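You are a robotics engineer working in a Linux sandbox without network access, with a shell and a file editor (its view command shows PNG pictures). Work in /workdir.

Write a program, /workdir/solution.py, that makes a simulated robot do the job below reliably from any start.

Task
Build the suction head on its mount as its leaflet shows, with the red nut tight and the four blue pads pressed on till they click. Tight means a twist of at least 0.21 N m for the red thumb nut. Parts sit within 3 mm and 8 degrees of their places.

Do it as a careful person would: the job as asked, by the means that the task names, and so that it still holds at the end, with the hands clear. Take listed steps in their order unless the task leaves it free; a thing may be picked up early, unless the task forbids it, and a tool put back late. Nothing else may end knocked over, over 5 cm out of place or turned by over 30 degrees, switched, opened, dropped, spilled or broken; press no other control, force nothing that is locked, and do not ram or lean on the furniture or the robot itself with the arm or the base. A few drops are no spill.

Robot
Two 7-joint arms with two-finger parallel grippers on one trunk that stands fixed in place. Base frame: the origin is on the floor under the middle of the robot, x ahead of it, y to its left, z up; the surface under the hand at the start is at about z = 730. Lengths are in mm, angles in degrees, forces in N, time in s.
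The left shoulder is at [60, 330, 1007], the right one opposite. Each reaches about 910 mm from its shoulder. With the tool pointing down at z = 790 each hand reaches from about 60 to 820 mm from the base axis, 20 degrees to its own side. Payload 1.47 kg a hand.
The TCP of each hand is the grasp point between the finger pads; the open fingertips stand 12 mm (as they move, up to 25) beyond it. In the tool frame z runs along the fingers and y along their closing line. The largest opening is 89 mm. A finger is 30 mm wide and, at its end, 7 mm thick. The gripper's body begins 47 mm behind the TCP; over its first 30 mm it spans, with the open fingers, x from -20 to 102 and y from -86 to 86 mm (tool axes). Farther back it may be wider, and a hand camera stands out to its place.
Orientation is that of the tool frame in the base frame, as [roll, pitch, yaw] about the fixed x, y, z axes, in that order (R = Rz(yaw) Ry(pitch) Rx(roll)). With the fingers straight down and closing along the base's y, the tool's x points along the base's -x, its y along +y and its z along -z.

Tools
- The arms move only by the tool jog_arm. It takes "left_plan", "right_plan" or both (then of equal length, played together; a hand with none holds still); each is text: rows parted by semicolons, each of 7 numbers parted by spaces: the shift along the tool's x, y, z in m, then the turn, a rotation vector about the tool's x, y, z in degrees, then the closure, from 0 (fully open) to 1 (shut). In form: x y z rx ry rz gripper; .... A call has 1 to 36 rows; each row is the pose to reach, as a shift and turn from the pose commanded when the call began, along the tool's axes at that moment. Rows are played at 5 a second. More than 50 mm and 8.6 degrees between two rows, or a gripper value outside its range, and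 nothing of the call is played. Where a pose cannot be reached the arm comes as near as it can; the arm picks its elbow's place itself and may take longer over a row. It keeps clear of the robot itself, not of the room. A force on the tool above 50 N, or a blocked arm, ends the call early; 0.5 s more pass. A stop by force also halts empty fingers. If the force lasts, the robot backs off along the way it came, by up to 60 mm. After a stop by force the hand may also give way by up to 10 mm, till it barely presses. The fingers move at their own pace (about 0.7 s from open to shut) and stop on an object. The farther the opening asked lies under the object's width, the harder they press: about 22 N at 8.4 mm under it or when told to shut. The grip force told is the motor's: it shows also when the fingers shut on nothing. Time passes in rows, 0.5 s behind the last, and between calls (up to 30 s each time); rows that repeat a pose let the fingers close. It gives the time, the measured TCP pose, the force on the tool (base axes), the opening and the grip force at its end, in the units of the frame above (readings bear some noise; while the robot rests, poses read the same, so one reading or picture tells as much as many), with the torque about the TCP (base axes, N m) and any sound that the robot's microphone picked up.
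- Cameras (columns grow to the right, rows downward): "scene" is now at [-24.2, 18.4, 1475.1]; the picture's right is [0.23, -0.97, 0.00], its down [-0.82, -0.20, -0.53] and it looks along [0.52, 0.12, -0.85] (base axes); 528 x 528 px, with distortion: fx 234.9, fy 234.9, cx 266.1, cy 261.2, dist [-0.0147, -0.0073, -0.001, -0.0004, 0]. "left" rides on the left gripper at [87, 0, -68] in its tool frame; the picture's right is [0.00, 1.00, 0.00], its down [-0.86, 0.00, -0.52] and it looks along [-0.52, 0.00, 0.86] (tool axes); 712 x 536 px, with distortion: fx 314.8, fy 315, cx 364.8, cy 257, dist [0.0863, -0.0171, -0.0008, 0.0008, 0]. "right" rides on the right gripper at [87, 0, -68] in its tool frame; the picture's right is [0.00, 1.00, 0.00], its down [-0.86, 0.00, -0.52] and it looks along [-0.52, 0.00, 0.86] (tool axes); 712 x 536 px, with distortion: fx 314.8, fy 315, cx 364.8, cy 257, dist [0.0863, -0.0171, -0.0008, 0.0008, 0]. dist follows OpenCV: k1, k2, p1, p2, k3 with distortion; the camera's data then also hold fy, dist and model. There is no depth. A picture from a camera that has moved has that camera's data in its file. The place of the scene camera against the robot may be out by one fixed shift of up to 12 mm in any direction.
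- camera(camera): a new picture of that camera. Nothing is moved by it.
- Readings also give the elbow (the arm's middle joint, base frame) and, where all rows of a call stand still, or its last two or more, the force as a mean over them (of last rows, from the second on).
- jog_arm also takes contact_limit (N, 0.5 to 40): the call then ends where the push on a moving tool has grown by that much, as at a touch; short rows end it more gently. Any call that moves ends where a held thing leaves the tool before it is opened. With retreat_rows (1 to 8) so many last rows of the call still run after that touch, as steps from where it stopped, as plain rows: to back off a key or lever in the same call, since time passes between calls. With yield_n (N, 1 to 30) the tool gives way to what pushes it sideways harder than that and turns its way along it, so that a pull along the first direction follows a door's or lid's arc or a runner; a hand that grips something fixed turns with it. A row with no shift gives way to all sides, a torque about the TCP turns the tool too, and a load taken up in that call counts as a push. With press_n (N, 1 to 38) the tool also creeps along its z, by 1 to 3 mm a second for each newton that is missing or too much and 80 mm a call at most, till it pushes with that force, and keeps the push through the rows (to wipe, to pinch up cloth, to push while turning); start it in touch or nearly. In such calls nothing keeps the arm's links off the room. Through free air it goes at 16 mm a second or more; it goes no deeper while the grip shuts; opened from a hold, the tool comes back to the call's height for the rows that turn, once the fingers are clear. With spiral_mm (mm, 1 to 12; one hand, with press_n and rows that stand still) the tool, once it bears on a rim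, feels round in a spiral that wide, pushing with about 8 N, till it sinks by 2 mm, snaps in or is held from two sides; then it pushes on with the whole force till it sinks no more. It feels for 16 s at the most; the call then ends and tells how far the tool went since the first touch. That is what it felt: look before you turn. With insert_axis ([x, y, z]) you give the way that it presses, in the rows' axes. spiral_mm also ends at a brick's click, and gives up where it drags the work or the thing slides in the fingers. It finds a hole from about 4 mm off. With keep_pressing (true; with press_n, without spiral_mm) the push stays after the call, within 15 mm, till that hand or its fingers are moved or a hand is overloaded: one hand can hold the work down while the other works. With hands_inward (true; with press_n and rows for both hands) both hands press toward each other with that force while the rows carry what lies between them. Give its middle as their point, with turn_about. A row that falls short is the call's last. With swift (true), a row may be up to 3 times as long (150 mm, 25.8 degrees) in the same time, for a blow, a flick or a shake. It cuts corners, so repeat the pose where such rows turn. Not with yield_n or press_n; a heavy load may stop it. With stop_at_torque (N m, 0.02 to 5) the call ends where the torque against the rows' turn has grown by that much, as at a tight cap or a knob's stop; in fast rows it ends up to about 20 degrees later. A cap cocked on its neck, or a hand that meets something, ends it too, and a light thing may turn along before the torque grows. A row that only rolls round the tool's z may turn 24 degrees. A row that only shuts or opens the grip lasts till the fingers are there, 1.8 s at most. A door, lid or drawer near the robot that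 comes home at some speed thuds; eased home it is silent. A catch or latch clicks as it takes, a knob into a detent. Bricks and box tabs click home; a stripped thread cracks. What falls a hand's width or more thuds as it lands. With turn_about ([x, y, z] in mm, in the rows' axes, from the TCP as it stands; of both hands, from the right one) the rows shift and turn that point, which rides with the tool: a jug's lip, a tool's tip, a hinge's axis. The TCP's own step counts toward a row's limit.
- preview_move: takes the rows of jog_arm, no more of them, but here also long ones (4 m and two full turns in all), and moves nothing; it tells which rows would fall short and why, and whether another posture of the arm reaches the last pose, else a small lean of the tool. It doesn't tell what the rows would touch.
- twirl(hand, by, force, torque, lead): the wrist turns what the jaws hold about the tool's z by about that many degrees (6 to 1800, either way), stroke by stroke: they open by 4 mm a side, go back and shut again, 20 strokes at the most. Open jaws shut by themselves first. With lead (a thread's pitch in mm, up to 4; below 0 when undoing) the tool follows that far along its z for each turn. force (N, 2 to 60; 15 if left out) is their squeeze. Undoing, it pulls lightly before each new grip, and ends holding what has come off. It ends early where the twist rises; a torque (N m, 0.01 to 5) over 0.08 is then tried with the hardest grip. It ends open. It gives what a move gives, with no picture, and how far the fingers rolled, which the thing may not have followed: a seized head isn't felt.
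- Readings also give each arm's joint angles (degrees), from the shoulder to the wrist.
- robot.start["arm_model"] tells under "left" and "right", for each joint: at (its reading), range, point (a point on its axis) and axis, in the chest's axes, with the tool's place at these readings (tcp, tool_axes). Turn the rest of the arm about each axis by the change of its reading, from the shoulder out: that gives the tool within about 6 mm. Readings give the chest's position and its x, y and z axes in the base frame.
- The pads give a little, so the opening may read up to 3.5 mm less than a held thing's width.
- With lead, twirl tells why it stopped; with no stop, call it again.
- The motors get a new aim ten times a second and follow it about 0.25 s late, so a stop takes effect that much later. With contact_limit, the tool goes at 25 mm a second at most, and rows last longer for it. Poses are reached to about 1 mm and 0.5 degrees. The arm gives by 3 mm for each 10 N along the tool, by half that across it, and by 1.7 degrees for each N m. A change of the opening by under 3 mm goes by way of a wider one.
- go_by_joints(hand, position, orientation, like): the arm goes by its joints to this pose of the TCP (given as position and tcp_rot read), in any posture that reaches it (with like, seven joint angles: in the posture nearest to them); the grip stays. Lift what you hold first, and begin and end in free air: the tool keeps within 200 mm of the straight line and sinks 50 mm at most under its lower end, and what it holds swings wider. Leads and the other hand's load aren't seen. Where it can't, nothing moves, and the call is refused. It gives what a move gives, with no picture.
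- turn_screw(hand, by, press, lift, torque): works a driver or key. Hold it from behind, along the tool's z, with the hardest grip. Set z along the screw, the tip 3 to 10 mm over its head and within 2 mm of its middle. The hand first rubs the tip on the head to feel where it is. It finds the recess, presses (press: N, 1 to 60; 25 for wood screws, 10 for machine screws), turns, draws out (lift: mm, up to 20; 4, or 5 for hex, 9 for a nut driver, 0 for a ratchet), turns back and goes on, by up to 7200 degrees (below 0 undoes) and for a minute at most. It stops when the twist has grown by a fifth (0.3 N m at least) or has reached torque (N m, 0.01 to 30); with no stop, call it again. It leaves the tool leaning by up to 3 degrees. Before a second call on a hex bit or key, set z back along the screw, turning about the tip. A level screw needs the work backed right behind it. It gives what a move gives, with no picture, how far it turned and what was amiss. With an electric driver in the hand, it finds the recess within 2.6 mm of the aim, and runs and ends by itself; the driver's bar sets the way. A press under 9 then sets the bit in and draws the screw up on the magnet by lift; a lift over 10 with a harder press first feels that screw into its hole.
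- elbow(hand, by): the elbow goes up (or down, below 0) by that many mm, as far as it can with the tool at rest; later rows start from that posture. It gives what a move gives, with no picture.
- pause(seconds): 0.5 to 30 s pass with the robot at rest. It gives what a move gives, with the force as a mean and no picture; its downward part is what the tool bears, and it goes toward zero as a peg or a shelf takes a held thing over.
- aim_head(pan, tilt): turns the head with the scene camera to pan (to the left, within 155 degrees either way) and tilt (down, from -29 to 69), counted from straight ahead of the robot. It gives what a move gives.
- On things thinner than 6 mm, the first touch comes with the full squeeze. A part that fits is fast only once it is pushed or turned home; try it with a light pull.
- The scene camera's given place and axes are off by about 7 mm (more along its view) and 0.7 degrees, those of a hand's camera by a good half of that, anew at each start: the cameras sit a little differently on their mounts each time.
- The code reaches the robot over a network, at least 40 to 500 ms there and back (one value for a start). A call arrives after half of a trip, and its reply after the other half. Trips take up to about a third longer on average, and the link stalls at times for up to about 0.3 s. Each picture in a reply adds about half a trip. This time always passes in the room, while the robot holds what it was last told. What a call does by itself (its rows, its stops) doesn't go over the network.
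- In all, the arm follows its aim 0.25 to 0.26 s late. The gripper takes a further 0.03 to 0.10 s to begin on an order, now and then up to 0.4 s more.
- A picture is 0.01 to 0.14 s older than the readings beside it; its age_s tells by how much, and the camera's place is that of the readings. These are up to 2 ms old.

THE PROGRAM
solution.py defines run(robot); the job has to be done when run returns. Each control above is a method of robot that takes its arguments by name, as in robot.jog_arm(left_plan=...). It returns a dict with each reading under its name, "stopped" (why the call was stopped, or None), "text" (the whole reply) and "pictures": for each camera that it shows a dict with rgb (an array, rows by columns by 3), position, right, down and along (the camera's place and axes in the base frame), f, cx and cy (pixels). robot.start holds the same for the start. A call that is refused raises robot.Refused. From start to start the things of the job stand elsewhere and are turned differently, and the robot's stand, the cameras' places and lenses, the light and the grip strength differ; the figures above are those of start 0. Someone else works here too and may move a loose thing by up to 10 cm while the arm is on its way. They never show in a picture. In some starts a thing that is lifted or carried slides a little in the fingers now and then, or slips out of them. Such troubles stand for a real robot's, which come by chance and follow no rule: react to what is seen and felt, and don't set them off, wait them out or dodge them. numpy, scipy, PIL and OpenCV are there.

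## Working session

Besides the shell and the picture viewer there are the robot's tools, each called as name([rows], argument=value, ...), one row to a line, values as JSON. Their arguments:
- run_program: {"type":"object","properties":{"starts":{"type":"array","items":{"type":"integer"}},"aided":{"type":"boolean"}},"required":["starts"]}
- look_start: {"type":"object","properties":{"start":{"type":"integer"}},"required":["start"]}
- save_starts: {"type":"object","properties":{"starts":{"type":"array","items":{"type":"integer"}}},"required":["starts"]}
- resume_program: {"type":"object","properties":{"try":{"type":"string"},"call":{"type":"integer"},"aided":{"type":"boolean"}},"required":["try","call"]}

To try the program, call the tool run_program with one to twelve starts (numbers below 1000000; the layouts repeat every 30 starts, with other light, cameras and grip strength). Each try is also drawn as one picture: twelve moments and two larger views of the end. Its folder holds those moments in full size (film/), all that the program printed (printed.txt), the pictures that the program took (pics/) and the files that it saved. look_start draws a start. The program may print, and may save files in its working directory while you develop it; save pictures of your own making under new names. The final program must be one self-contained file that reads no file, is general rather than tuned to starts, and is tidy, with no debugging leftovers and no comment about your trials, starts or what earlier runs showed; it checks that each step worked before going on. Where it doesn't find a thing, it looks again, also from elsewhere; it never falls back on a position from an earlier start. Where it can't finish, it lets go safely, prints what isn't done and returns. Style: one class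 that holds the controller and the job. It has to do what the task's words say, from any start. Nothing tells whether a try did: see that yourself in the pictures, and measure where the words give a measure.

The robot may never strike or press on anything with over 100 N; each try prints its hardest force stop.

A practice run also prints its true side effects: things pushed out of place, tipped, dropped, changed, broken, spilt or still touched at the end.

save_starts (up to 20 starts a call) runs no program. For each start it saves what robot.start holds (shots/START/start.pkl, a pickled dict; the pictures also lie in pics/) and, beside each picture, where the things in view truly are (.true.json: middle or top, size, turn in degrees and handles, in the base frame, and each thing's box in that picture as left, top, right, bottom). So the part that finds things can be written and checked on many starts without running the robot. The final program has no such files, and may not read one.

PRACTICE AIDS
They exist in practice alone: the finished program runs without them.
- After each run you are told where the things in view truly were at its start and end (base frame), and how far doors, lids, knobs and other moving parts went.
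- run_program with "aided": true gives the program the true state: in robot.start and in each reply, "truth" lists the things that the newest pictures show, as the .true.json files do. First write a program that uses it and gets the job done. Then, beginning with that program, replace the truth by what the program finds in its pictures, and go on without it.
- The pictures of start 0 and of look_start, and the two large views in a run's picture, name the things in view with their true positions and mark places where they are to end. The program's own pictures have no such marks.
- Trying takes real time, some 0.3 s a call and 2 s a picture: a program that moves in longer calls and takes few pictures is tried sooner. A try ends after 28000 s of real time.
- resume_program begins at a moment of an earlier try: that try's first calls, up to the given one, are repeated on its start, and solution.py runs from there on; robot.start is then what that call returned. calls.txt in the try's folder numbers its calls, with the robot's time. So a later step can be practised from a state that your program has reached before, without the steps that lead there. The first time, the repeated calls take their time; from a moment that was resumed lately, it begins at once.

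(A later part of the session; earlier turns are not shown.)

run_program(starts=[342,343,344,345,346,347,348,349,350,351,352,353])

```text
start 342: the program ran to its end; ended at 699 s after 294 calls; force stops 0; side effects: none; picture: runs/044_start342/film.png
truly, at the start (base frame, mm): black coupling middle [554.0, 140.0, 773.0], turned 92.0 degrees; orange seal middle [383.0, 204.0, 748.0], turned -87.0 degrees; orange seal middle [387.0, 114.0, 748.0], turned -87.0 degrees; white filter middle [468.0, 168.0, 745.0], turned 58.0 degrees; green filter sleeve middle [364.0, 25.0, 745.0], turned -80.0 degrees; silver cross middle [574.0, -297.0, 741.0], turned 83.0 degrees; red thumb nut middle [543.0, 9.0, 737.0], turned 44.0 degrees; blue suction pad middle [302.0, -281.0, 743.0], turned 93.0 degrees; blue suction pad middle [510.0, -158.0, 743.0], turned -111.0 degrees; blue suction pad middle [587.0, -139.0, 743.0], turned -25.0 degrees; blue suction pad middle [441.0, -175.0, 743.0], turned -94.0 degrees; seal board middle [385.0, 159.0, 741.0], turned -87.0 degrees; black holder ring middle [488.0, 347.0, 740.0], turned 90.0 degrees; black thumb nut middle [410.0, 352.0, 737.0], turned 90.0 degrees; black holder ring middle [570.0, 347.0, 740.0], turned 90.0 degrees; dock sign middle [335.0, 390.0, 757.0], turned -90.0 degrees
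truly, at the end (base frame, mm): black coupling middle [495.0, -22.0, 785.0], turned 91.0 degrees; orange seal middle [496.0, -22.0, 799.0], turned -103.0 degrees; orange seal middle [496.0, -22.0, 764.0], turned -101.0 degrees; green filter sleeve middle [495.0, -21.0, 782.0], turned -65.0 degrees; silver cross middle [496.0, -21.0, 813.0], turned 90.0 degrees; red thumb nut middle [495.0, -22.0, 821.0], turned -19.0 degrees; blue suction pad middle [550.0, -21.0, 827.0], turned 107.0 degrees; blue suction pad middle [496.0, 33.0, 827.0], turned -110.0 degrees; blue suction pad middle [442.0, -22.0, 827.0], turned 49.0 degrees; blue suction pad middle [496.0, -75.0, 827.0], turned -48.0 degrees; blue limit sensor middle [350.0, -474.0, 743.0], turned -96.0 degrees; black grip middle [345.0, -547.0, 743.0], turned 90.0 degrees; black thumb nut middle [410.0, 427.0, 737.0], turned 90.0 degrees; white scale bar middle [430.0, -442.0, 737.0], turned -88.0 degrees; dock sign middle [335.0, 390.0, 757.0], turned -90.0 degrees; yellow limit sensor middle [350.0, -400.0, 743.0], turned -84.0 degrees
The suction head is built.

start 343: the program ran to its end; ended at 772 s after 340 calls; force stops 0; side effects: none; picture: runs/044_start343/film.png
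truly, at the start (base frame, mm): black coupling middle [680.0, 128.0, 773.0], turned 163.0 degrees; orange seal middle [514.0, 223.0, 748.0], turned -114.0 degrees; orange seal middle [477.0, 141.0, 748.0], turned -114.0 degrees; white filter middle [528.0, -21.0, 745.0], turned -101.0 degrees; green filter sleeve middle [678.0, 240.0, 745.0], turned -171.0 degrees; silver cross middle [575.0, -224.0, 741.0], turned 5.0 degrees; red thumb nut middle [604.0, 181.0, 737.0], turned 138.0 degrees; blue suction pad middle [633.0, -97.0, 743.0], turned 94.0 degrees; blue suction pad middle [726.0, -105.0, 743.0], turned -159.0 degrees; blue suction pad middle [688.0, -21.0, 743.0], turned 58.0 degrees; blue suction pad middle [493.0, 46.0, 743.0], turned 155.0 degrees; pad board middle [460.0, -107.0, 737.0], turned -90.0 degrees; yellow limit sensor middle [450.0, -350.0, 743.0], turned -84.0 degrees; seal board middle [495.0, 182.0, 741.0], turned -114.0 degrees; dock sign middle [435.0, 440.0, 757.0], turned -90.0 degrees; black thumb nut middle [510.0, 402.0, 737.0], turned 90.0 degrees
truly, at the end (base frame, mm): black coupling middle [595.0, 28.0, 785.0], turned -179.0 degrees; orange seal middle [596.0, 29.0, 799.0], turned -129.0 degrees; orange seal middle [595.0, 28.0, 764.0], turned -129.0 degrees; green filter sleeve middle [595.0, 29.0, 782.0], turned 174.0 degrees; silver cross middle [595.0, 28.0, 813.0], turned 0.0 degrees; red thumb nut middle [595.0, 28.0, 821.0], turned 84.0 degrees; blue suction pad middle [595.0, 82.0, 827.0], turned 79.0 degrees; blue suction pad middle [649.0, 28.0, 827.0], turned -129.0 degrees; blue suction pad middle [595.0, -26.0, 827.0], turned 58.0 degrees; blue suction pad middle [541.0, 28.0, 827.0], turned 79.0 degrees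; dock sign middle [435.0, 440.0, 757.0], turned -90.0 degrees; black grip middle [445.0, -497.0, 743.0], turned 90.0 degrees; blue limit sensor middle [450.0, -424.0, 743.0], turned -96.0 degrees; sign foot middle [435.0, 440.0, 739.0], turned -90.0 degrees; black thumb nut middle [510.0, 477.0, 737.0], turned 90.0 degrees; black thumb nut middle [510.0, 402.0, 737.0], turned 90.0 degrees
The suction head is built.

start 344: the program ran to its end; ended at 737 s after 362 calls; force stops 0; side effects: none; picture: runs/044_start344/film.png
truly, at the start (base frame, mm): black coupling middle [674.0, 224.0, 773.0], turned -73.0 degrees; orange seal middle [471.0, 370.0, 748.0], turned -91.0 degrees; orange seal middle [470.0, 280.0, 748.0], turned -91.0 degrees; white filter middle [709.0, 339.0, 745.0], turned -91.0 degrees; green filter sleeve middle [429.0, 162.0, 745.0], turned 173.0 degrees; silver cross middle [596.0, -48.0, 741.0], turned 147.0 degrees; red thumb nut middle [373.0, 75.0, 737.0], turned 116.0 degrees; blue suction pad middle [381.0, 277.0, 743.0], turned 167.0 degrees; blue suction pad middle [575.0, 256.0, 743.0], turned 26.0 degrees; blue suction pad middle [410.0, -76.0, 743.0], turned -139.0 degrees; blue suction pad middle [378.0, -4.0, 743.0], turned 88.0 degrees; seal board middle [470.0, 325.0, 741.0], turned -91.0 degrees; dock sign middle [435.0, 540.0, 757.0], turned -90.0 degrees; pad board middle [460.0, -7.0, 737.0], turned -90.0 degrees; black thumb nut middle [510.0, 502.0, 737.0], turned 90.0 degrees; sign foot middle [435.0, 540.0, 739.0], turned -90.0 degrees
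truly, at the end (base frame, mm): black coupling middle [595.0, 128.0, 785.0], turned -90.0 degrees; orange seal middle [595.0, 128.0, 799.0], turned -122.0 degrees; orange seal middle [595.0, 128.0, 764.0], turned -105.0 degrees; green filter sleeve middle [595.0, 128.0, 782.0], turned 172.0 degrees; silver cross middle [594.0, 128.0, 813.0], turned 179.0 degrees; red thumb nut middle [595.0, 128.0, 821.0], turned 77.0 degrees; blue suction pad middle [594.0, 74.0, 827.0], turned 120.0 degrees; blue suction pad middle [595.0, 182.0, 827.0], turned -5.0 degrees; blue suction pad middle [648.0, 127.0, 827.0], turned -154.0 degrees; blue suction pad middle [540.0, 128.0, 827.0], turned 117.0 degrees; dock sign middle [435.0, 540.0, 757.0], turned -90.0 degrees; slide rail middle [417.0, -564.0, 737.0], turned -91.0 degrees; sign foot middle [435.0, 540.0, 739.0], turned -90.0 degrees; black grip middle [445.0, -397.0, 743.0], turned 90.0 degrees; slide rail middle [473.0, -576.0, 737.0], turned -89.0 degrees; black thumb nut middle [510.0, 502.0, 737.0], turned 90.0 degrees
The suction head is built.

start 345: the program ran to its end; ended at 773 s after 356 calls; force stops 0; side effects: none; picture: runs/044_start345/film.png
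truly, at the start (base frame, mm): black coupling middle [690.0, -137.0, 773.0], turned -93.0 degrees; orange seal middle [459.0, 124.0, 748.0], turned -85.0 degrees; orange seal middle [467.0, 34.0, 748.0], turned -85.0 degrees; white filter middle [664.0, -49.0, 745.0], turned -81.0 degrees; green filter sleeve middle [387.0, -47.0, 745.0], turned -89.0 degrees; silver cross middle [636.0, -304.0, 741.0], turned 171.0 degrees; red thumb nut middle [678.0, 108.0, 737.0], turned -121.0 degrees; blue suction pad middle [395.0, -239.0, 743.0], turned 143.0 degrees; blue suction pad middle [551.0, 98.0, 743.0], turned 19.0 degrees; blue suction pad middle [365.0, 58.0, 743.0], turned 5.0 degrees; blue suction pad middle [512.0, -226.0, 743.0], turned -50.0 degrees; black holder ring middle [588.0, 297.0, 740.0], turned 90.0 degrees; black thumb nut middle [510.0, 302.0, 737.0], turned 90.0 degrees; black holder ring middle [670.0, 297.0, 740.0], turned 90.0 degrees; black holder ring middle [588.0, 377.0, 740.0], turned 90.0 degrees; black thumb nut middle [510.0, 377.0, 737.0], turned 90.0 degrees
truly, at the end (base frame, mm): black coupling middle [595.0, -72.0, 785.0], turned -178.0 degrees; orange seal middle [595.0, -72.0, 764.0], turned -98.0 degrees; green filter sleeve middle [596.0, -73.0, 782.0], turned -102.0 degrees; silver cross middle [596.0, -72.0, 813.0], turned -179.0 degrees; red thumb nut middle [595.0, -72.0, 821.0], turned -133.0 degrees; blue suction pad middle [597.0, -126.0, 827.0], turned -171.0 degrees; blue suction pad middle [542.0, -73.0, 827.0], turned 20.0 degrees; blue suction pad middle [650.0, -71.0, 827.0], turned -25.0 degrees; blue suction pad middle [595.0, -18.0, 827.0], turned 13.0 degrees; blue limit sensor middle [450.0, -524.0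, 743.0], turned -96.0 degrees; yellow limit sensor middle [450.0, -450.0, 743.0], turned -84.0 degrees; black grip middle [445.0, -597.0, 743.0], turned 90.0 degrees; dock beam middle [460.0, 602.0, 747.0], turned -90.0 degrees; dock sign middle [435.0, 340.0, 757.0], turned -90.0 degrees; beam rest middle [460.0, 602.0, 736.0], turned -90.0 degrees; white scale bar middle [530.0, -492.0, 737.0], turned -88.0 degrees
Setback: the left arm fell short of its goal
The suction head is built.

start 346: the program ran to its end; ended at 803 s after 361 calls; force stops 0; side effects: none; picture: runs/044_start346/film.png
truly, at the start (base frame, mm): black coupling middle [589.0, 186.0, 773.0], turned 109.0 degrees; orange seal middle [500.0, 288.0, 748.0], turned -90.0 degrees; orange seal middle [500.0, 198.0, 748.0], turned -90.0 degrees; white filter middle [447.0, 119.0, 745.0], turned -18.0 degrees; green filter sleeve middle [421.0, 303.0, 745.0], turned 69.0 degrees; silver cross middle [663.0, -40.0, 741.0], turned 158.0 degrees; red thumb nut middle [713.0, 270.0, 737.0], turned 66.0 degrees; blue suction pad middle [435.0, -13.0, 743.0], turned 124.0 degrees; blue suction pad middle [662.0, -189.0, 743.0], turned 120.0 degrees; blue suction pad middle [514.0, -207.0, 743.0], turned -51.0 degrees; blue suction pad middle [517.0, 119.0, 743.0], turned 137.0 degrees; dock sign middle [485.0, 490.0, 757.0], turned -90.0 degrees; sign foot middle [485.0, 490.0, 739.0], turned -90.0 degrees; black thumb nut middle [560.0, 452.0, 737.0], turned 90.0 degrees; pad board middle [510.0, -57.0, 737.0], turned -90.0 degrees; seal board middle [500.0, 243.0, 741.0], turned -90.0 degrees
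truly, at the end (base frame, mm): black coupling middle [645.0, 78.0, 785.0], turned 90.0 degrees; orange seal middle [645.0, 79.0, 799.0], turned -30.0 degrees; orange seal middle [645.0, 78.0, 764.0], turned -30.0 degrees; green filter sleeve middle [645.0, 78.0, 782.0], turned 40.0 degrees; silver cross middle [644.0, 78.0, 813.0], turned 180.0 degrees; red thumb nut middle [645.0, 78.0, 821.0], turned -14.0 degrees; blue suction pad middle [590.0, 78.0, 827.0], turned -134.0 degrees; blue suction pad middle [644.0, 24.0, 827.0], turned 163.0 degrees; blue suction pad middle [698.0, 78.0, 827.0], turned -21.0 degrees; blue suction pad middle [644.0, 132.0, 827.0], turned 77.0 degrees; dock sign middle [485.0, 490.0, 757.0], turned -90.0 degrees; black grip middle [495.0, -447.0, 743.0], turned 90.0 degrees; sign foot middle [485.0, 490.0, 739.0], turned -90.0 degrees; slide rail middle [467.0, -614.0, 737.0], turned -91.0 degrees; blue limit sensor middle [500.0, -374.0, 743.0], turned -96.0 degrees; black thumb nut middle [560.0, 527.0, 737.0], turned 90.0 degrees
Setback: the pad slipped out of the fingers
The suction head is built.

start 347: the program ran to its end; ended at 683 s after 288 calls; force stops 0; side effects: none; picture: runs/044_start347/film.png
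truly, at the start (base frame, mm): black coupling middle [622.0, 126.0, 773.0], turned -147.0 degrees; orange seal middle [304.0, 190.0, 748.0], turned -93.0 degrees; orange seal middle [300.0, 100.0, 748.0], turned -93.0 degrees; white filter middle [486.0, 92.0, 745.0], turned -77.0 degrees; green filter sleeve middle [600.0, -43.0, 745.0], turned -174.0 degrees; silver cross middle [543.0, -159.0, 741.0], turned -87.0 degrees; red thumb nut middle [526.0, 199.0, 737.0], turned 38.0 degrees; blue suction pad middle [399.0, 17.0, 743.0], turned -144.0 degrees; blue suction pad middle [291.0, -143.0, 743.0], turned 52.0 degrees; blue suction pad middle [301.0, 20.0, 743.0], turned -172.0 degrees; blue suction pad middle [303.0, -307.0, 743.0], turned 42.0 degrees; black holder ring middle [570.0, 347.0, 740.0], turned 90.0 degrees; suction head leaflet middle [792.0, -50.0, 863.0], turned -91.0 degrees; black holder ring middle [488.0, 347.0, 740.0], turned 90.0 degrees; black holder ring middle [570.0, 427.0, 740.0], turned 90.0 degrees; pad board middle [360.0, -157.0, 737.0], turned -90.0 degrees
truly, at the end (base frame, mm): black coupling middle [495.0, -22.0, 785.0], turned -89.0 degrees; orange seal middle [496.0, -22.0, 799.0], turned -153.0 degrees; green filter sleeve middle [496.0, -23.0, 782.0], turned -174.0 degrees; silver cross middle [495.0, -22.0, 813.0], turned -90.0 degrees; red thumb nut middle [495.0, -22.0, 821.0], turned -30.0 degrees; blue suction pad middle [495.0, 32.0, 827.0], turned 170.0 degrees; blue suction pad middle [495.0, -76.0, 827.0], turned 37.0 degrees; blue suction pad middle [441.0, -23.0, 827.0], turned -158.0 degrees; blue suction pad middle [549.0, -22.0, 827.0], turned 87.0 degrees; blue limit sensor middle [350.0, -474.0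, 743.0], turned -96.0 degrees; black grip middle [345.0, -547.0, 743.0], turned 90.0 degrees; black thumb nut middle [410.0, 427.0, 737.0], turned 90.0 degrees; white scale bar middle [430.0, -442.0, 737.0], turned -88.0 degrees; dock sign middle [335.0, 390.0, 757.0], turned -90.0 degrees; yellow limit sensor middle [350.0, -400.0, 743.0], turned -84.0 degrees; black holder ring middle [488.0, 427.0, 740.0], turned 90.0 degrees
The suction head is built.

start 348: the program ran to its end; ended at 666 s after 276 calls; force stops 0; side effects: none; picture: runs/044_start348/film.png
truly, at the start (base frame, mm): black coupling middle [583.0, 91.0, 773.0], turned -111.0 degrees; orange seal middle [326.0, 123.0, 748.0], turned -90.0 degrees; orange seal middle [325.0, 33.0, 748.0], turned -90.0 degrees; white filter middle [339.0, 224.0, 745.0], turned -180.0 degrees; green filter sleeve middle [426.0, 72.0, 745.0], turned 81.0 degrees; silver cross middle [485.0, -335.0, 741.0], turned -177.0 degrees; red thumb nut middle [429.0, 4.0, 737.0], turned -104.0 degrees; blue suction pad middle [435.0, -160.0, 743.0], turned -61.0 degrees; blue suction pad middle [582.0, -206.0, 743.0], turned 120.0 degrees; blue suction pad middle [288.0, -134.0, 743.0], turned -54.0 degrees; blue suction pad middle [327.0, -63.0, 743.0], turned 145.0 degrees; pad board middle [360.0, -207.0, 737.0], turned -90.0 degrees; black thumb nut middle [410.0, 302.0, 737.0], turned 90.0 degrees; black holder ring middle [488.0, 297.0, 740.0], turned 90.0 degrees; dock sign middle [335.0, 340.0, 757.0], turned -90.0 degrees; seal board middle [325.0, 78.0, 741.0], turned -90.0 degrees
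truly, at the end (base frame, mm): black coupling middle [495.0, -72.0, 785.0], turned -90.0 degrees; orange seal middle [495.0, -71.0, 799.0], turned -86.0 degrees; orange seal middle [494.0, -72.0, 764.0], turned -46.0 degrees; green filter sleeve middle [495.0, -72.0, 782.0], turned 80.0 degrees; silver cross middle [495.0, -71.0, 813.0], turned -91.0 degrees; red thumb nut middle [495.0, -72.0, 821.0], turned 171.0 degrees; blue suction pad middle [495.0, -17.0, 827.0], turned 13.0 degrees; blue suction pad middle [441.0, -71.0, 827.0], turned 119.0 degrees; blue suction pad middle [549.0, -72.0, 827.0], turned -54.0 degrees; blue suction pad middle [494.0, -125.0, 827.0], turned 100.0 degrees; blue limit sensor middle [350.0, -524.0, 743.0], turned -96.0 degrees; yellow limit sensor middle [350.0, -450.0, 743.0], turned -84.0 degrees; white scale bar middle [430.0, -492.0, 737.0], turned -88.0 degrees; dock beam middle [360.0, 602.0, 747.0], turned -90.0 degrees; black grip middle [345.0, -597.0, 743.0], turned 90.0 degrees; black thumb nut middle [410.0, 377.0, 737.0], turned 90.0 degrees
The suction head is built.

start 349: the program ran to its end; ended at 822 s after 367 calls; force stops 0; side effects: none; picture: runs/044_start349/film.png
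truly, at the start (base frame, mm): black coupling middle [533.0, 35.0, 773.0], turned -66.0 degrees; orange seal middle [386.0, 148.0, 748.0], turned -82.0 degrees; orange seal middle [399.0, 59.0, 748.0], turned -82.0 degrees; white filter middle [656.0, 114.0, 745.0], turned -70.0 degrees; green filter sleeve middle [511.0, 142.0, 745.0], turned 175.0 degrees; silver cross middle [561.0, -257.0, 741.0], turned 51.0 degrees; red thumb nut middle [292.0, 122.0, 737.0], turned -55.0 degrees; blue suction pad middle [630.0, -61.0, 743.0], turned 28.0 degrees; blue suction pad middle [363.0, -89.0, 743.0], turned -97.0 degrees; blue suction pad middle [485.0, -69.0, 743.0], turned -107.0 degrees; blue suction pad middle [346.0, -196.0, 743.0], turned 45.0 degrees; seal board middle [393.0, 104.0, 741.0], turned -82.0 degrees; pad board middle [418.0, -266.0, 737.0], turned -90.0 degrees; black thumb nut middle [460.0, 302.0, 737.0], turned 90.0 degrees; dock sign middle [385.0, 340.0, 757.0], turned -90.0 degrees; black holder ring middle [538.0, 297.0, 740.0], turned 90.0 degrees
truly, at the end (base frame, mm): black coupling middle [545.0, -72.0, 785.0], turned -90.0 degrees; orange seal middle [545.0, -72.0, 799.0], turned -96.0 degrees; orange seal middle [546.0, -72.0, 764.0], turned -97.0 degrees; green filter sleeve middle [545.0, -71.0, 782.0], turned 160.0 degrees; silver cross middle [545.0, -72.0, 813.0], turned 90.0 degrees; red thumb nut middle [545.0, -72.0, 821.0], turned -147.0 degrees; blue suction pad middle [491.0, -72.0, 827.0], turned 14.0 degrees; blue suction pad middle [545.0, -126.0, 827.0], turned -112.0 degrees; blue suction pad middle [545.0, -18.0, 827.0], turned -46.0 degrees; blue suction pad middle [599.0, -72.0, 827.0], turned 133.0 degrees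; blue limit sensor middle [400.0, -524.0, 743.0], turned -96.0 degrees; yellow limit sensor middle [400.0, -450.0, 743.0], turned -84.0 degrees; white scale bar middle [480.0, -492.0, 737.0], turned -88.0 degrees; dock beam middle [410.0, 602.0, 747.0], turned -90.0 degrees; black grip middle [395.0, -597.0, 743.0], turned 90.0 degrees; beam rest middle [410.0, 602.0, 736.0], turned -90.0 degrees
The suction head is built.

start 350: the program ran to its end; ended at 827 s after 359 calls; force stops 0; side effects: none; picture: runs/044_start350/film.png
truly, at the start (base frame, mm): black coupling middle [330.0, 52.0, 773.0], turned -173.0 degrees; orange seal middle [356.0, 231.0, 748.0], turned -81.0 degrees; orange seal middle [370.0, 142.0, 748.0], turned -81.0 degrees; white filter middle [564.0, 159.0, 745.0], turned -133.0 degrees; green filter sleeve middle [462.0, 269.0, 745.0], turned -76.0 degrees; silver cross middle [491.0, -232.0, 741.0], turned 90.0 degrees; red thumb nut middle [266.0, 235.0, 737.0], turned -127.0 degrees; blue suction pad middle [283.0, -288.0, 743.0], turned 45.0 degrees; blue suction pad middle [562.0, 6.0, 743.0], turned 51.0 degrees; blue suction pad middle [282.0, -22.0, 743.0], turned -98.0 degrees; blue suction pad middle [480.0, 131.0, 743.0], turned -134.0 degrees; pad board middle [360.0, -107.0, 737.0], turned -90.0 degrees; suction head leaflet middle [727.0, -56.0, 863.0], turned -84.0 degrees; seal board middle [363.0, 186.0, 741.0], turned -81.0 degrees; dock sign middle [335.0, 440.0, 757.0], turned -90.0 degrees; black thumb nut middle [410.0, 402.0, 737.0], turned 90.0 degrees
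truly, at the end (base frame, mm): black coupling middle [495.0, 28.0, 785.0], turned -88.0 degrees; orange seal middle [495.0, 28.0, 764.0], turned -79.0 degrees; green filter sleeve middle [496.0, 28.0, 782.0], turned -104.0 degrees; silver cross middle [495.0, 29.0, 813.0], turned 91.0 degrees; red thumb nut middle [495.0, 28.0, 821.0], turned 148.0 degrees; blue suction pad middle [549.0, 30.0, 827.0], turned 91.0 degrees; blue suction pad middle [441.0, 28.0, 827.0], turned -179.0 degrees; blue suction pad middle [496.0, -25.0, 827.0], turned -83.0 degrees; blue suction pad middle [494.0, 83.0, 827.0], turned -177.0 degrees; dock sign middle [335.0, 440.0, 757.0], turned -90.0 degrees; black grip middle [345.0, -497.0, 743.0], turned 90.0 degrees; black thumb nut middle [410.0, 477.0, 737.0], turned 90.0 degrees; blue limit sensor middle [350.0, -424.0, 743.0], turned -96.0 degrees; black holder ring middle [488.0, 477.0, 740.0], turned 90.0 degrees; black thumb nut middle [410.0, 402.0, 737.0], turned 90.0 degrees; sign foot middle [335.0, 440.0, 739.0], turned -90.0 degrees
Setback: the fingers did not close on the pad
The suction head is built.

start 351: the program ran to its end; ended at 683 s after 303 calls; force stops 0; side effects: none; picture: runs/044_start351/film.png
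truly, at the start (base frame, mm): black coupling middle [650.0, 75.0, 773.0], turned -101.0 degrees; orange seal middle [373.0, 205.0, 748.0], turned -89.0 degrees; orange seal middle [374.0, 115.0, 748.0], turned -89.0 degrees; white filter middle [569.0, 239.0, 745.0], turned -172.0 degrees; green filter sleeve middle [507.0, 62.0, 745.0], turned -153.0 degrees; silver cross middle [567.0, -232.0, 741.0], turned -78.0 degrees; red thumb nut middle [488.0, -73.0, 737.0], turned -141.0 degrees; blue suction pad middle [331.0, 45.0, 743.0], turned -92.0 degrees; blue suction pad middle [630.0, -68.0, 743.0], turned -163.0 degrees; blue suction pad middle [334.0, -229.0, 743.0], turned -62.0 degrees; blue suction pad middle [349.0, -119.0, 743.0], turned 16.0 degrees; black holder ring middle [538.0, 347.0, 740.0], turned 90.0 degrees; black holder ring middle [620.0, 347.0, 740.0], turned 90.0 degrees; black thumb nut middle [460.0, 352.0, 737.0], turned 90.0 degrees; black holder ring middle [538.0, 427.0, 740.0], turned 90.0 degrees; black holder ring middle [620.0, 427.0, 740.0], turned 90.0 degrees
truly, at the end (base frame, mm): black coupling middle [545.0, -22.0, 785.0], turned -91.0 degrees; orange seal middle [546.0, -22.0, 799.0], turned -108.0 degrees; orange seal middle [545.0, -22.0, 764.0], turned -31.0 degrees; white filter middle [545.0, -22.0, 782.0], turned 157.0 degrees; green filter sleeve middle [545.0, -21.0, 782.0], turned -170.0 degrees; silver cross middle [545.0, -21.0, 813.0], turned -1.0 degrees; red thumb nut middle [545.0, -22.0, 821.0], turned 96.0 degrees; blue suction pad middle [544.0, -75.0, 827.0], turned -77.0 degrees; blue suction pad middle [546.0, 33.0, 827.0], turned -58.0 degrees; blue suction pad middle [599.0, -23.0, 827.0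], turned -39.0 degrees; blue suction pad middle [491.0, -20.0, 827.0], turned 30.0 degrees; blue limit sensor middle [400.0, -474.0, 743.0], turned -96.0 degrees; black grip middle [395.0, -547.0, 743.0], turned 90.0 degrees; dock sign middle [385.0, 390.0, 757.0], turned -90.0 degrees; yellow limit sensor middle [400.0, -400.0, 743.0], turned -84.0 degrees; black thumb nut middle [460.0, 427.0, 737.0], turned 90.0 degrees
The suction head is built.

start 352: the program ran to its end; ended at 770 s after 318 calls; force stops 0; side effects: none; picture: runs/044_start352/film.png
truly, at the start (base frame, mm): black coupling middle [572.0, 70.0, 773.0], turned 68.0 degrees; orange seal middle [447.0, 256.0, 748.0], turned -84.0 degrees; orange seal middle [456.0, 166.0, 748.0], turned -84.0 degrees; white filter middle [291.0, 243.0, 745.0], turned 61.0 degrees; green filter sleeve middle [418.0, 59.0, 745.0], turned 62.0 degrees; silver cross middle [529.0, -235.0, 741.0], turned -87.0 degrees; red thumb nut middle [341.0, 51.0, 737.0], turned 5.0 degrees; blue suction pad middle [273.0, 102.0, 743.0], turned -104.0 degrees; blue suction pad middle [576.0, -10.0, 743.0], turned 96.0 degrees; blue suction pad middle [629.0, -92.0, 743.0], turned -72.0 degrees; blue suction pad middle [434.0, -85.0, 743.0], turned 148.0 degrees; pad board middle [360.0, -107.0, 737.0], turned -90.0 degrees; seal board middle [451.0, 211.0, 741.0], turned -84.0 degrees; black holder ring middle [488.0, 397.0, 740.0], turned 90.0 degrees; black thumb nut middle [410.0, 402.0, 737.0], turned 90.0 degrees; yellow limit sensor middle [350.0, -350.0, 743.0], turned -84.0 degrees
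truly, at the end (base frame, mm): black coupling middle [495.0, 29.0, 785.0], turned 90.0 degrees; orange seal middle [495.0, 28.0, 799.0], turned -115.0 degrees; orange seal middle [495.0, 28.0, 764.0], turned -23.0 degrees; green filter sleeve middle [495.0, 29.0, 782.0], turned 92.0 degrees; silver cross middle [496.0, 29.0, 813.0], turned -91.0 degrees; red thumb nut middle [495.0, 29.0, 821.0], turned -58.0 degrees; blue suction pad middle [550.0, 29.0, 827.0], turned -136.0 degrees; blue suction pad middle [496.0, 83.0, 827.0], turned 80.0 degrees; blue suction pad middle [495.0, -25.0, 827.0], turned -148.0 degrees; blue suction pad middle [442.0, 30.0, 827.0], turned -152.0 degrees; dock sign middle [335.0, 440.0, 757.0], turned -90.0 degrees; black thumb nut middle [410.0, 477.0, 737.0], turned 90.0 degrees; black grip middle [345.0, -497.0, 743.0], turned 90.0 degrees; blue limit sensor middle [350.0, -424.0, 743.0], turned -96.0 degrees; black holder ring middle [488.0, 477.0, 740.0], turned 90.0 degrees; black thumb nut middle [410.0, 402.0, 737.0], turned 90.0 degrees
Setback: the fingers did not close on the nut
The suction head is built.

start 353: the program ran to its end; ended at 1548 s after 852 calls; force stops 0; side effects: sh pad1 on the floor; picture: runs/044_start353/film.png
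truly, at the start (base frame, mm): black coupling middle [630.0, 68.0, 773.0], turned -133.0 degrees; orange seal middle [443.0, 129.0, 748.0], turned -90.0 degrees; orange seal middle [444.0, 39.0, 748.0], turned -90.0 degrees; white filter middle [706.0, 217.0, 745.0], turned 165.0 degrees; green filter sleeve middle [564.0, 243.0, 745.0], turned 12.0 degrees; silver cross middle [578.0, -202.0, 741.0], turned -37.0 degrees; red thumb nut middle [338.0, 143.0, 737.0], turned 107.0 degrees; blue suction pad middle [337.0, -150.0, 743.0], turned -174.0 degrees; blue suction pad middle [452.0, -36.0, 743.0], turned -150.0 degrees; blue suction pad middle [532.0, 85.0, 743.0], turned 121.0 degrees; blue suction pad middle [607.0, -47.0, 743.0], turned -140.0 degrees; pad board middle [410.0, -157.0, 737.0], turned -90.0 degrees; seal board middle [444.0, 84.0, 741.0], turned -90.0 degrees; dock sign middle [385.0, 390.0, 757.0], turned -90.0 degrees; black thumb nut middle [460.0, 352.0, 737.0], turned 90.0 degrees; black holder ring middle [538.0, 347.0, 740.0], turned 90.0 degrees
truly, at the end (base frame, mm): black coupling middle [545.0, -22.0, 785.0], turned -88.0 degrees; orange seal middle [545.0, -23.0, 764.0], turned -88.0 degrees; green filter sleeve middle [546.0, -22.0, 782.0], turned -16.0 degrees; silver cross middle [545.0, -22.0, 813.0], turned 1.0 degrees; red thumb nut middle [545.0, -22.0, 821.0], turned 21.0 degrees; blue suction pad middle [547.0, -76.0, 827.0], turned -173.0 degrees; blue suction pad middle [544.0, 32.0, 827.0], turned 77.0 degrees; blue suction pad middle [491.0, -23.0, 827.0], turned 16.0 degrees; blue limit sensor middle [400.0, -474.0, 743.0], turned -96.0 degrees; black grip middle [395.0, -547.0, 743.0], turned 90.0 degrees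; dock sign middle [385.0, 390.0, 757.0], turned -90.0 degrees; yellow limit sensor middle [400.0, -400.0, 743.0], turned -84.0 degrees; black thumb nut middle [460.0, 427.0, 737.0], turned 90.0 degrees; white scale bar middle [480.0, -442.0, 737.0], turned -88.0 degrees; sign foot middle [385.0, 390.0, 739.0], turned -90.0 degrees; dock beam middle [410.0, 652.0, 747.0], turned -90.0 degrees
Setback: the pad slipped out of the fingers
Setback: the coupling slipped out of the fingers
Setback: no pad was found
Setback: no pad was found
Setback: no pad was found
Setback: no pad was found
Setback: no pad was found
Setback: no pad was found
Setback: no pad was found
Setback: no pad was found
Setback: no pad was found
Not done: pad
```

View /workdir/runs/044_start353/film.png

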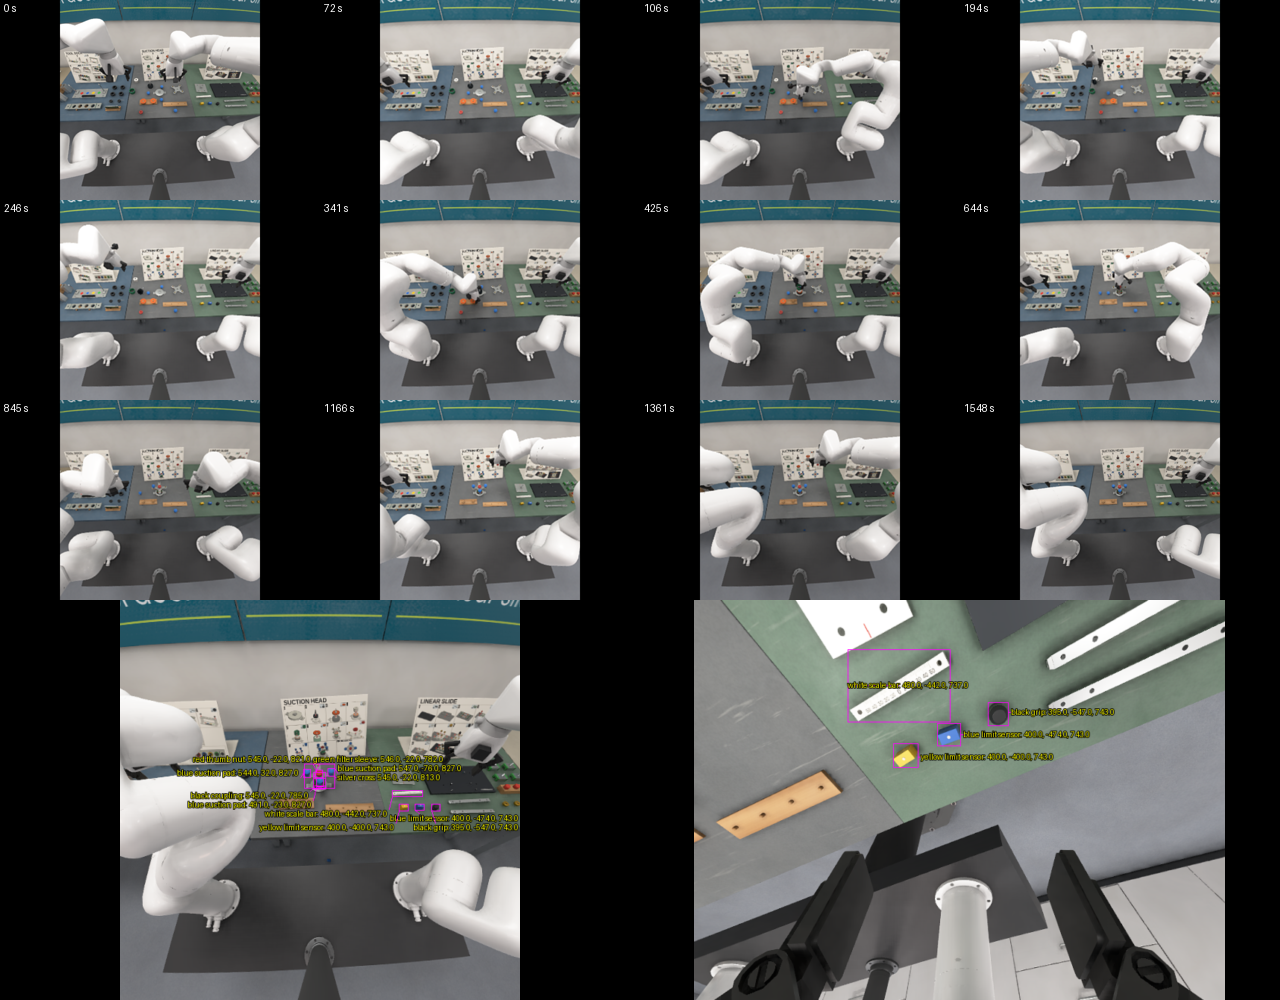

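```bash
cd /workdir; sed -n 1,130p runs/044_start353/calls.txt | awk '{printf "%s:%s:%s ", $1,$2,substr($4,1,3)}'; echo; ls runs/044_start353/pics | grep png | head -60 | tr '\n' ' '; cat /tmp/last.py; cat /tmp/pic.py
```

```text
1:7.6:jog 2:7.7:cam 3:7.8:cam 4:9.8:jog 5:9.9:cam 6:10.0:cam 7:12.1:jog 8:12.1:cam 9:12.2:cam 10:44.6:jog 11:51.2:jog 12:51.2:cam 13:54.9:jog 14:54.9:cam 15:58.5:jog 16:58.6:cam 17:62.2:jog 18:62.3:cam 19:65.9:jog 20:66.1:cam 21:68.3:jog 22:72.3:jog 23:76.5:jog 24:76.6:cam 25:80.2:jog 26:80.3:cam 27:83.9:jog 28:84.0:cam 29:87.6:jog 30:87.7:cam 31:91.3:jog 32:91.4:cam 33:96.4:jog 34:100.2:jog 35:100.2:cam 36:106.2:jog 37:109.0:jog 38:110.0:jog 39:111.4:jog 40:113.1:jog 41:114.5:jog 42:114.6:cam 43:116.8:jog 44:117.5:jog 45:118.5:jog 46:121.7:jog 47:121.8:cam 48:121.9:cam 49:123.9:jog 50:124.0:cam 51:124.1:cam 52:126.1:jog 53:126.2:cam 54:126.3:cam 55:148.0:jog 56:150.2:jog 57:150.3:cam 58:152.6:jog 59:155.4:jog 60:156.4:jog 61:157.7:jog 62:159.5:jog 63:160.7:jog 64:163.2:jog 65:164.2:jog 66:167.3:jog 67:167.4:cam 68:167.5:cam 69:169.5:jog 70:169.6:cam 71:169.7:cam 72:171.8:jog 73:171.8:cam 74:171.9:cam 75:194.2:jog 76:197.1:jog 77:197.2:cam 78:201.8:jog 79:206.0:jog 80:208.8:jog 81:209.7:jog 82:210.7:jog 83:211.7:jog 84:213.1:jog 85:214.8:jog 86:216.2:jog 87:216.3:cam 88:220.9:jog 89:222.5:jog 90:224.5:jog 91:226.1:jog 92:227.5:jog 93:228.7:jog 94:230.4:jog 95:233.2:jog 96:234.4:go_ 97:235.6:go_ 98:236.8:go_ 99:238.1:go_ 100:239.5:go_ 101:240.8:go_ 102:242.2:go_ 103:243.5:go_ 104:244.9:go_ 105:246.2:go_ 106:247.5:go_ 107:250.1:jog 108:250.2:cam 109:253.2:jog 110:256.6:jog 111:259.4:jog 112:260.4:jog 113:261.3:jog 114:262.3:jog 115:263.7:jog 116:265.2:jog 117:266.6:jog 118:266.7:cam 119:271.4:jog 120:272.9:jog 121:274.9:jog 122:276.8:jog 123:278.1:jog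 124:279.3:jog 125:281.1:jog 126:284.0:jog 127:285.3:go_ 128:286.4:go_ 129:287.6:go_ 130:288.9:go_ 
000_left.png 000_right.png 000_scene.png 003_left.png 004_right.png 006_left.png 007_right.png 009_left.png 010_right.png 015_left.png 017_left.png 020_left.png 022_left.png 025_left.png 030_right.png 033_right.png 035_right.png 038_right.png 040_right.png 044_right.png 053_right.png 059_left.png 060_right.png 062_left.png 063_right.png 065_left.png 066_right.png 070_left.png 082_left.png 083_right.png 085_left.png 086_right.png 088_left.png 089_right.png 093_left.png 104_left.png 128_left.png 139_left.png 163_left.png 165_left.png 174_left.png 182_left.png 184_left.png 194_left.png 206_left.png 208_left.png 218_left.png 229_left.png 231_left.png 239_left.png 247_left.png 249_left.png 259_left.png 270_left.png 274_right.png 281_right.png 291_right.png 301_right.png 309_right.png 311_right.png import glob,sys,cv2,numpy as np
ims=[]
for r in sorted(glob.glob(f'/workdir/runs/{sys.argv[1]}_*')):
    f=sorted(glob.glob(r+'/pics/*.png'),key=lambda p:int(p.split('/')[-1].split('_')[0]))[-1]
    im=cv2.imread(f)[110:430,190:540].copy(); cv2.putText(im,r[-3:],(5,20),0,.7,(0,255,255),2); ims.append(im)
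ims+=[ims[0]*0]*(-len(ims)%4)
cv2.imwrite('/tmp/a.png',np.vstack([np.hstack(ims[i:i+4]) for i in range(0,len(ims),4)]))
import glob,re,cv2,numpy as np,sys
def pics(run):
    fs=sorted(glob.glob(f'/workdir/runs/{run}/pics/*.png'),key=lambda p:int(p.split('/')[-1].split('_')[0]))
    fs=[f for f in fs if not f.split('/')[-1].startswith('000')]
    ns=[int(l.split()[0]) for l in open(f'/workdir/runs/{run}/log.txt') if re.match(r'\d+ camera',l)]
    if len(fs)!=len(ns): print('count',len(fs),len(ns))
    return dict(zip(ns[::-1],fs[::-1]))
if __name__=='__main__':
    m=pics(sys.argv[1]); ims=[cv2.imread(m[int(n)]) for n in sys.argv[2:]]
    for im,n in zip(ims,sys.argv[2:]): cv2.putText(im,n,(5,25),0,.9,(0,255,255),2)
    ims+=[ims[0]*0]*(len(ims)%2)
    cv2.imwrite('/tmp/a.png',np.vstack([np.hstack(ims[i:i+2]) for i in range(0,len(ims),2)]))
```

```bash
cd /workdir && python3 /tmp/last.py 044 && cmp solution.py /tmp/solution_044_clean.py && echo same
```

```text
same
```

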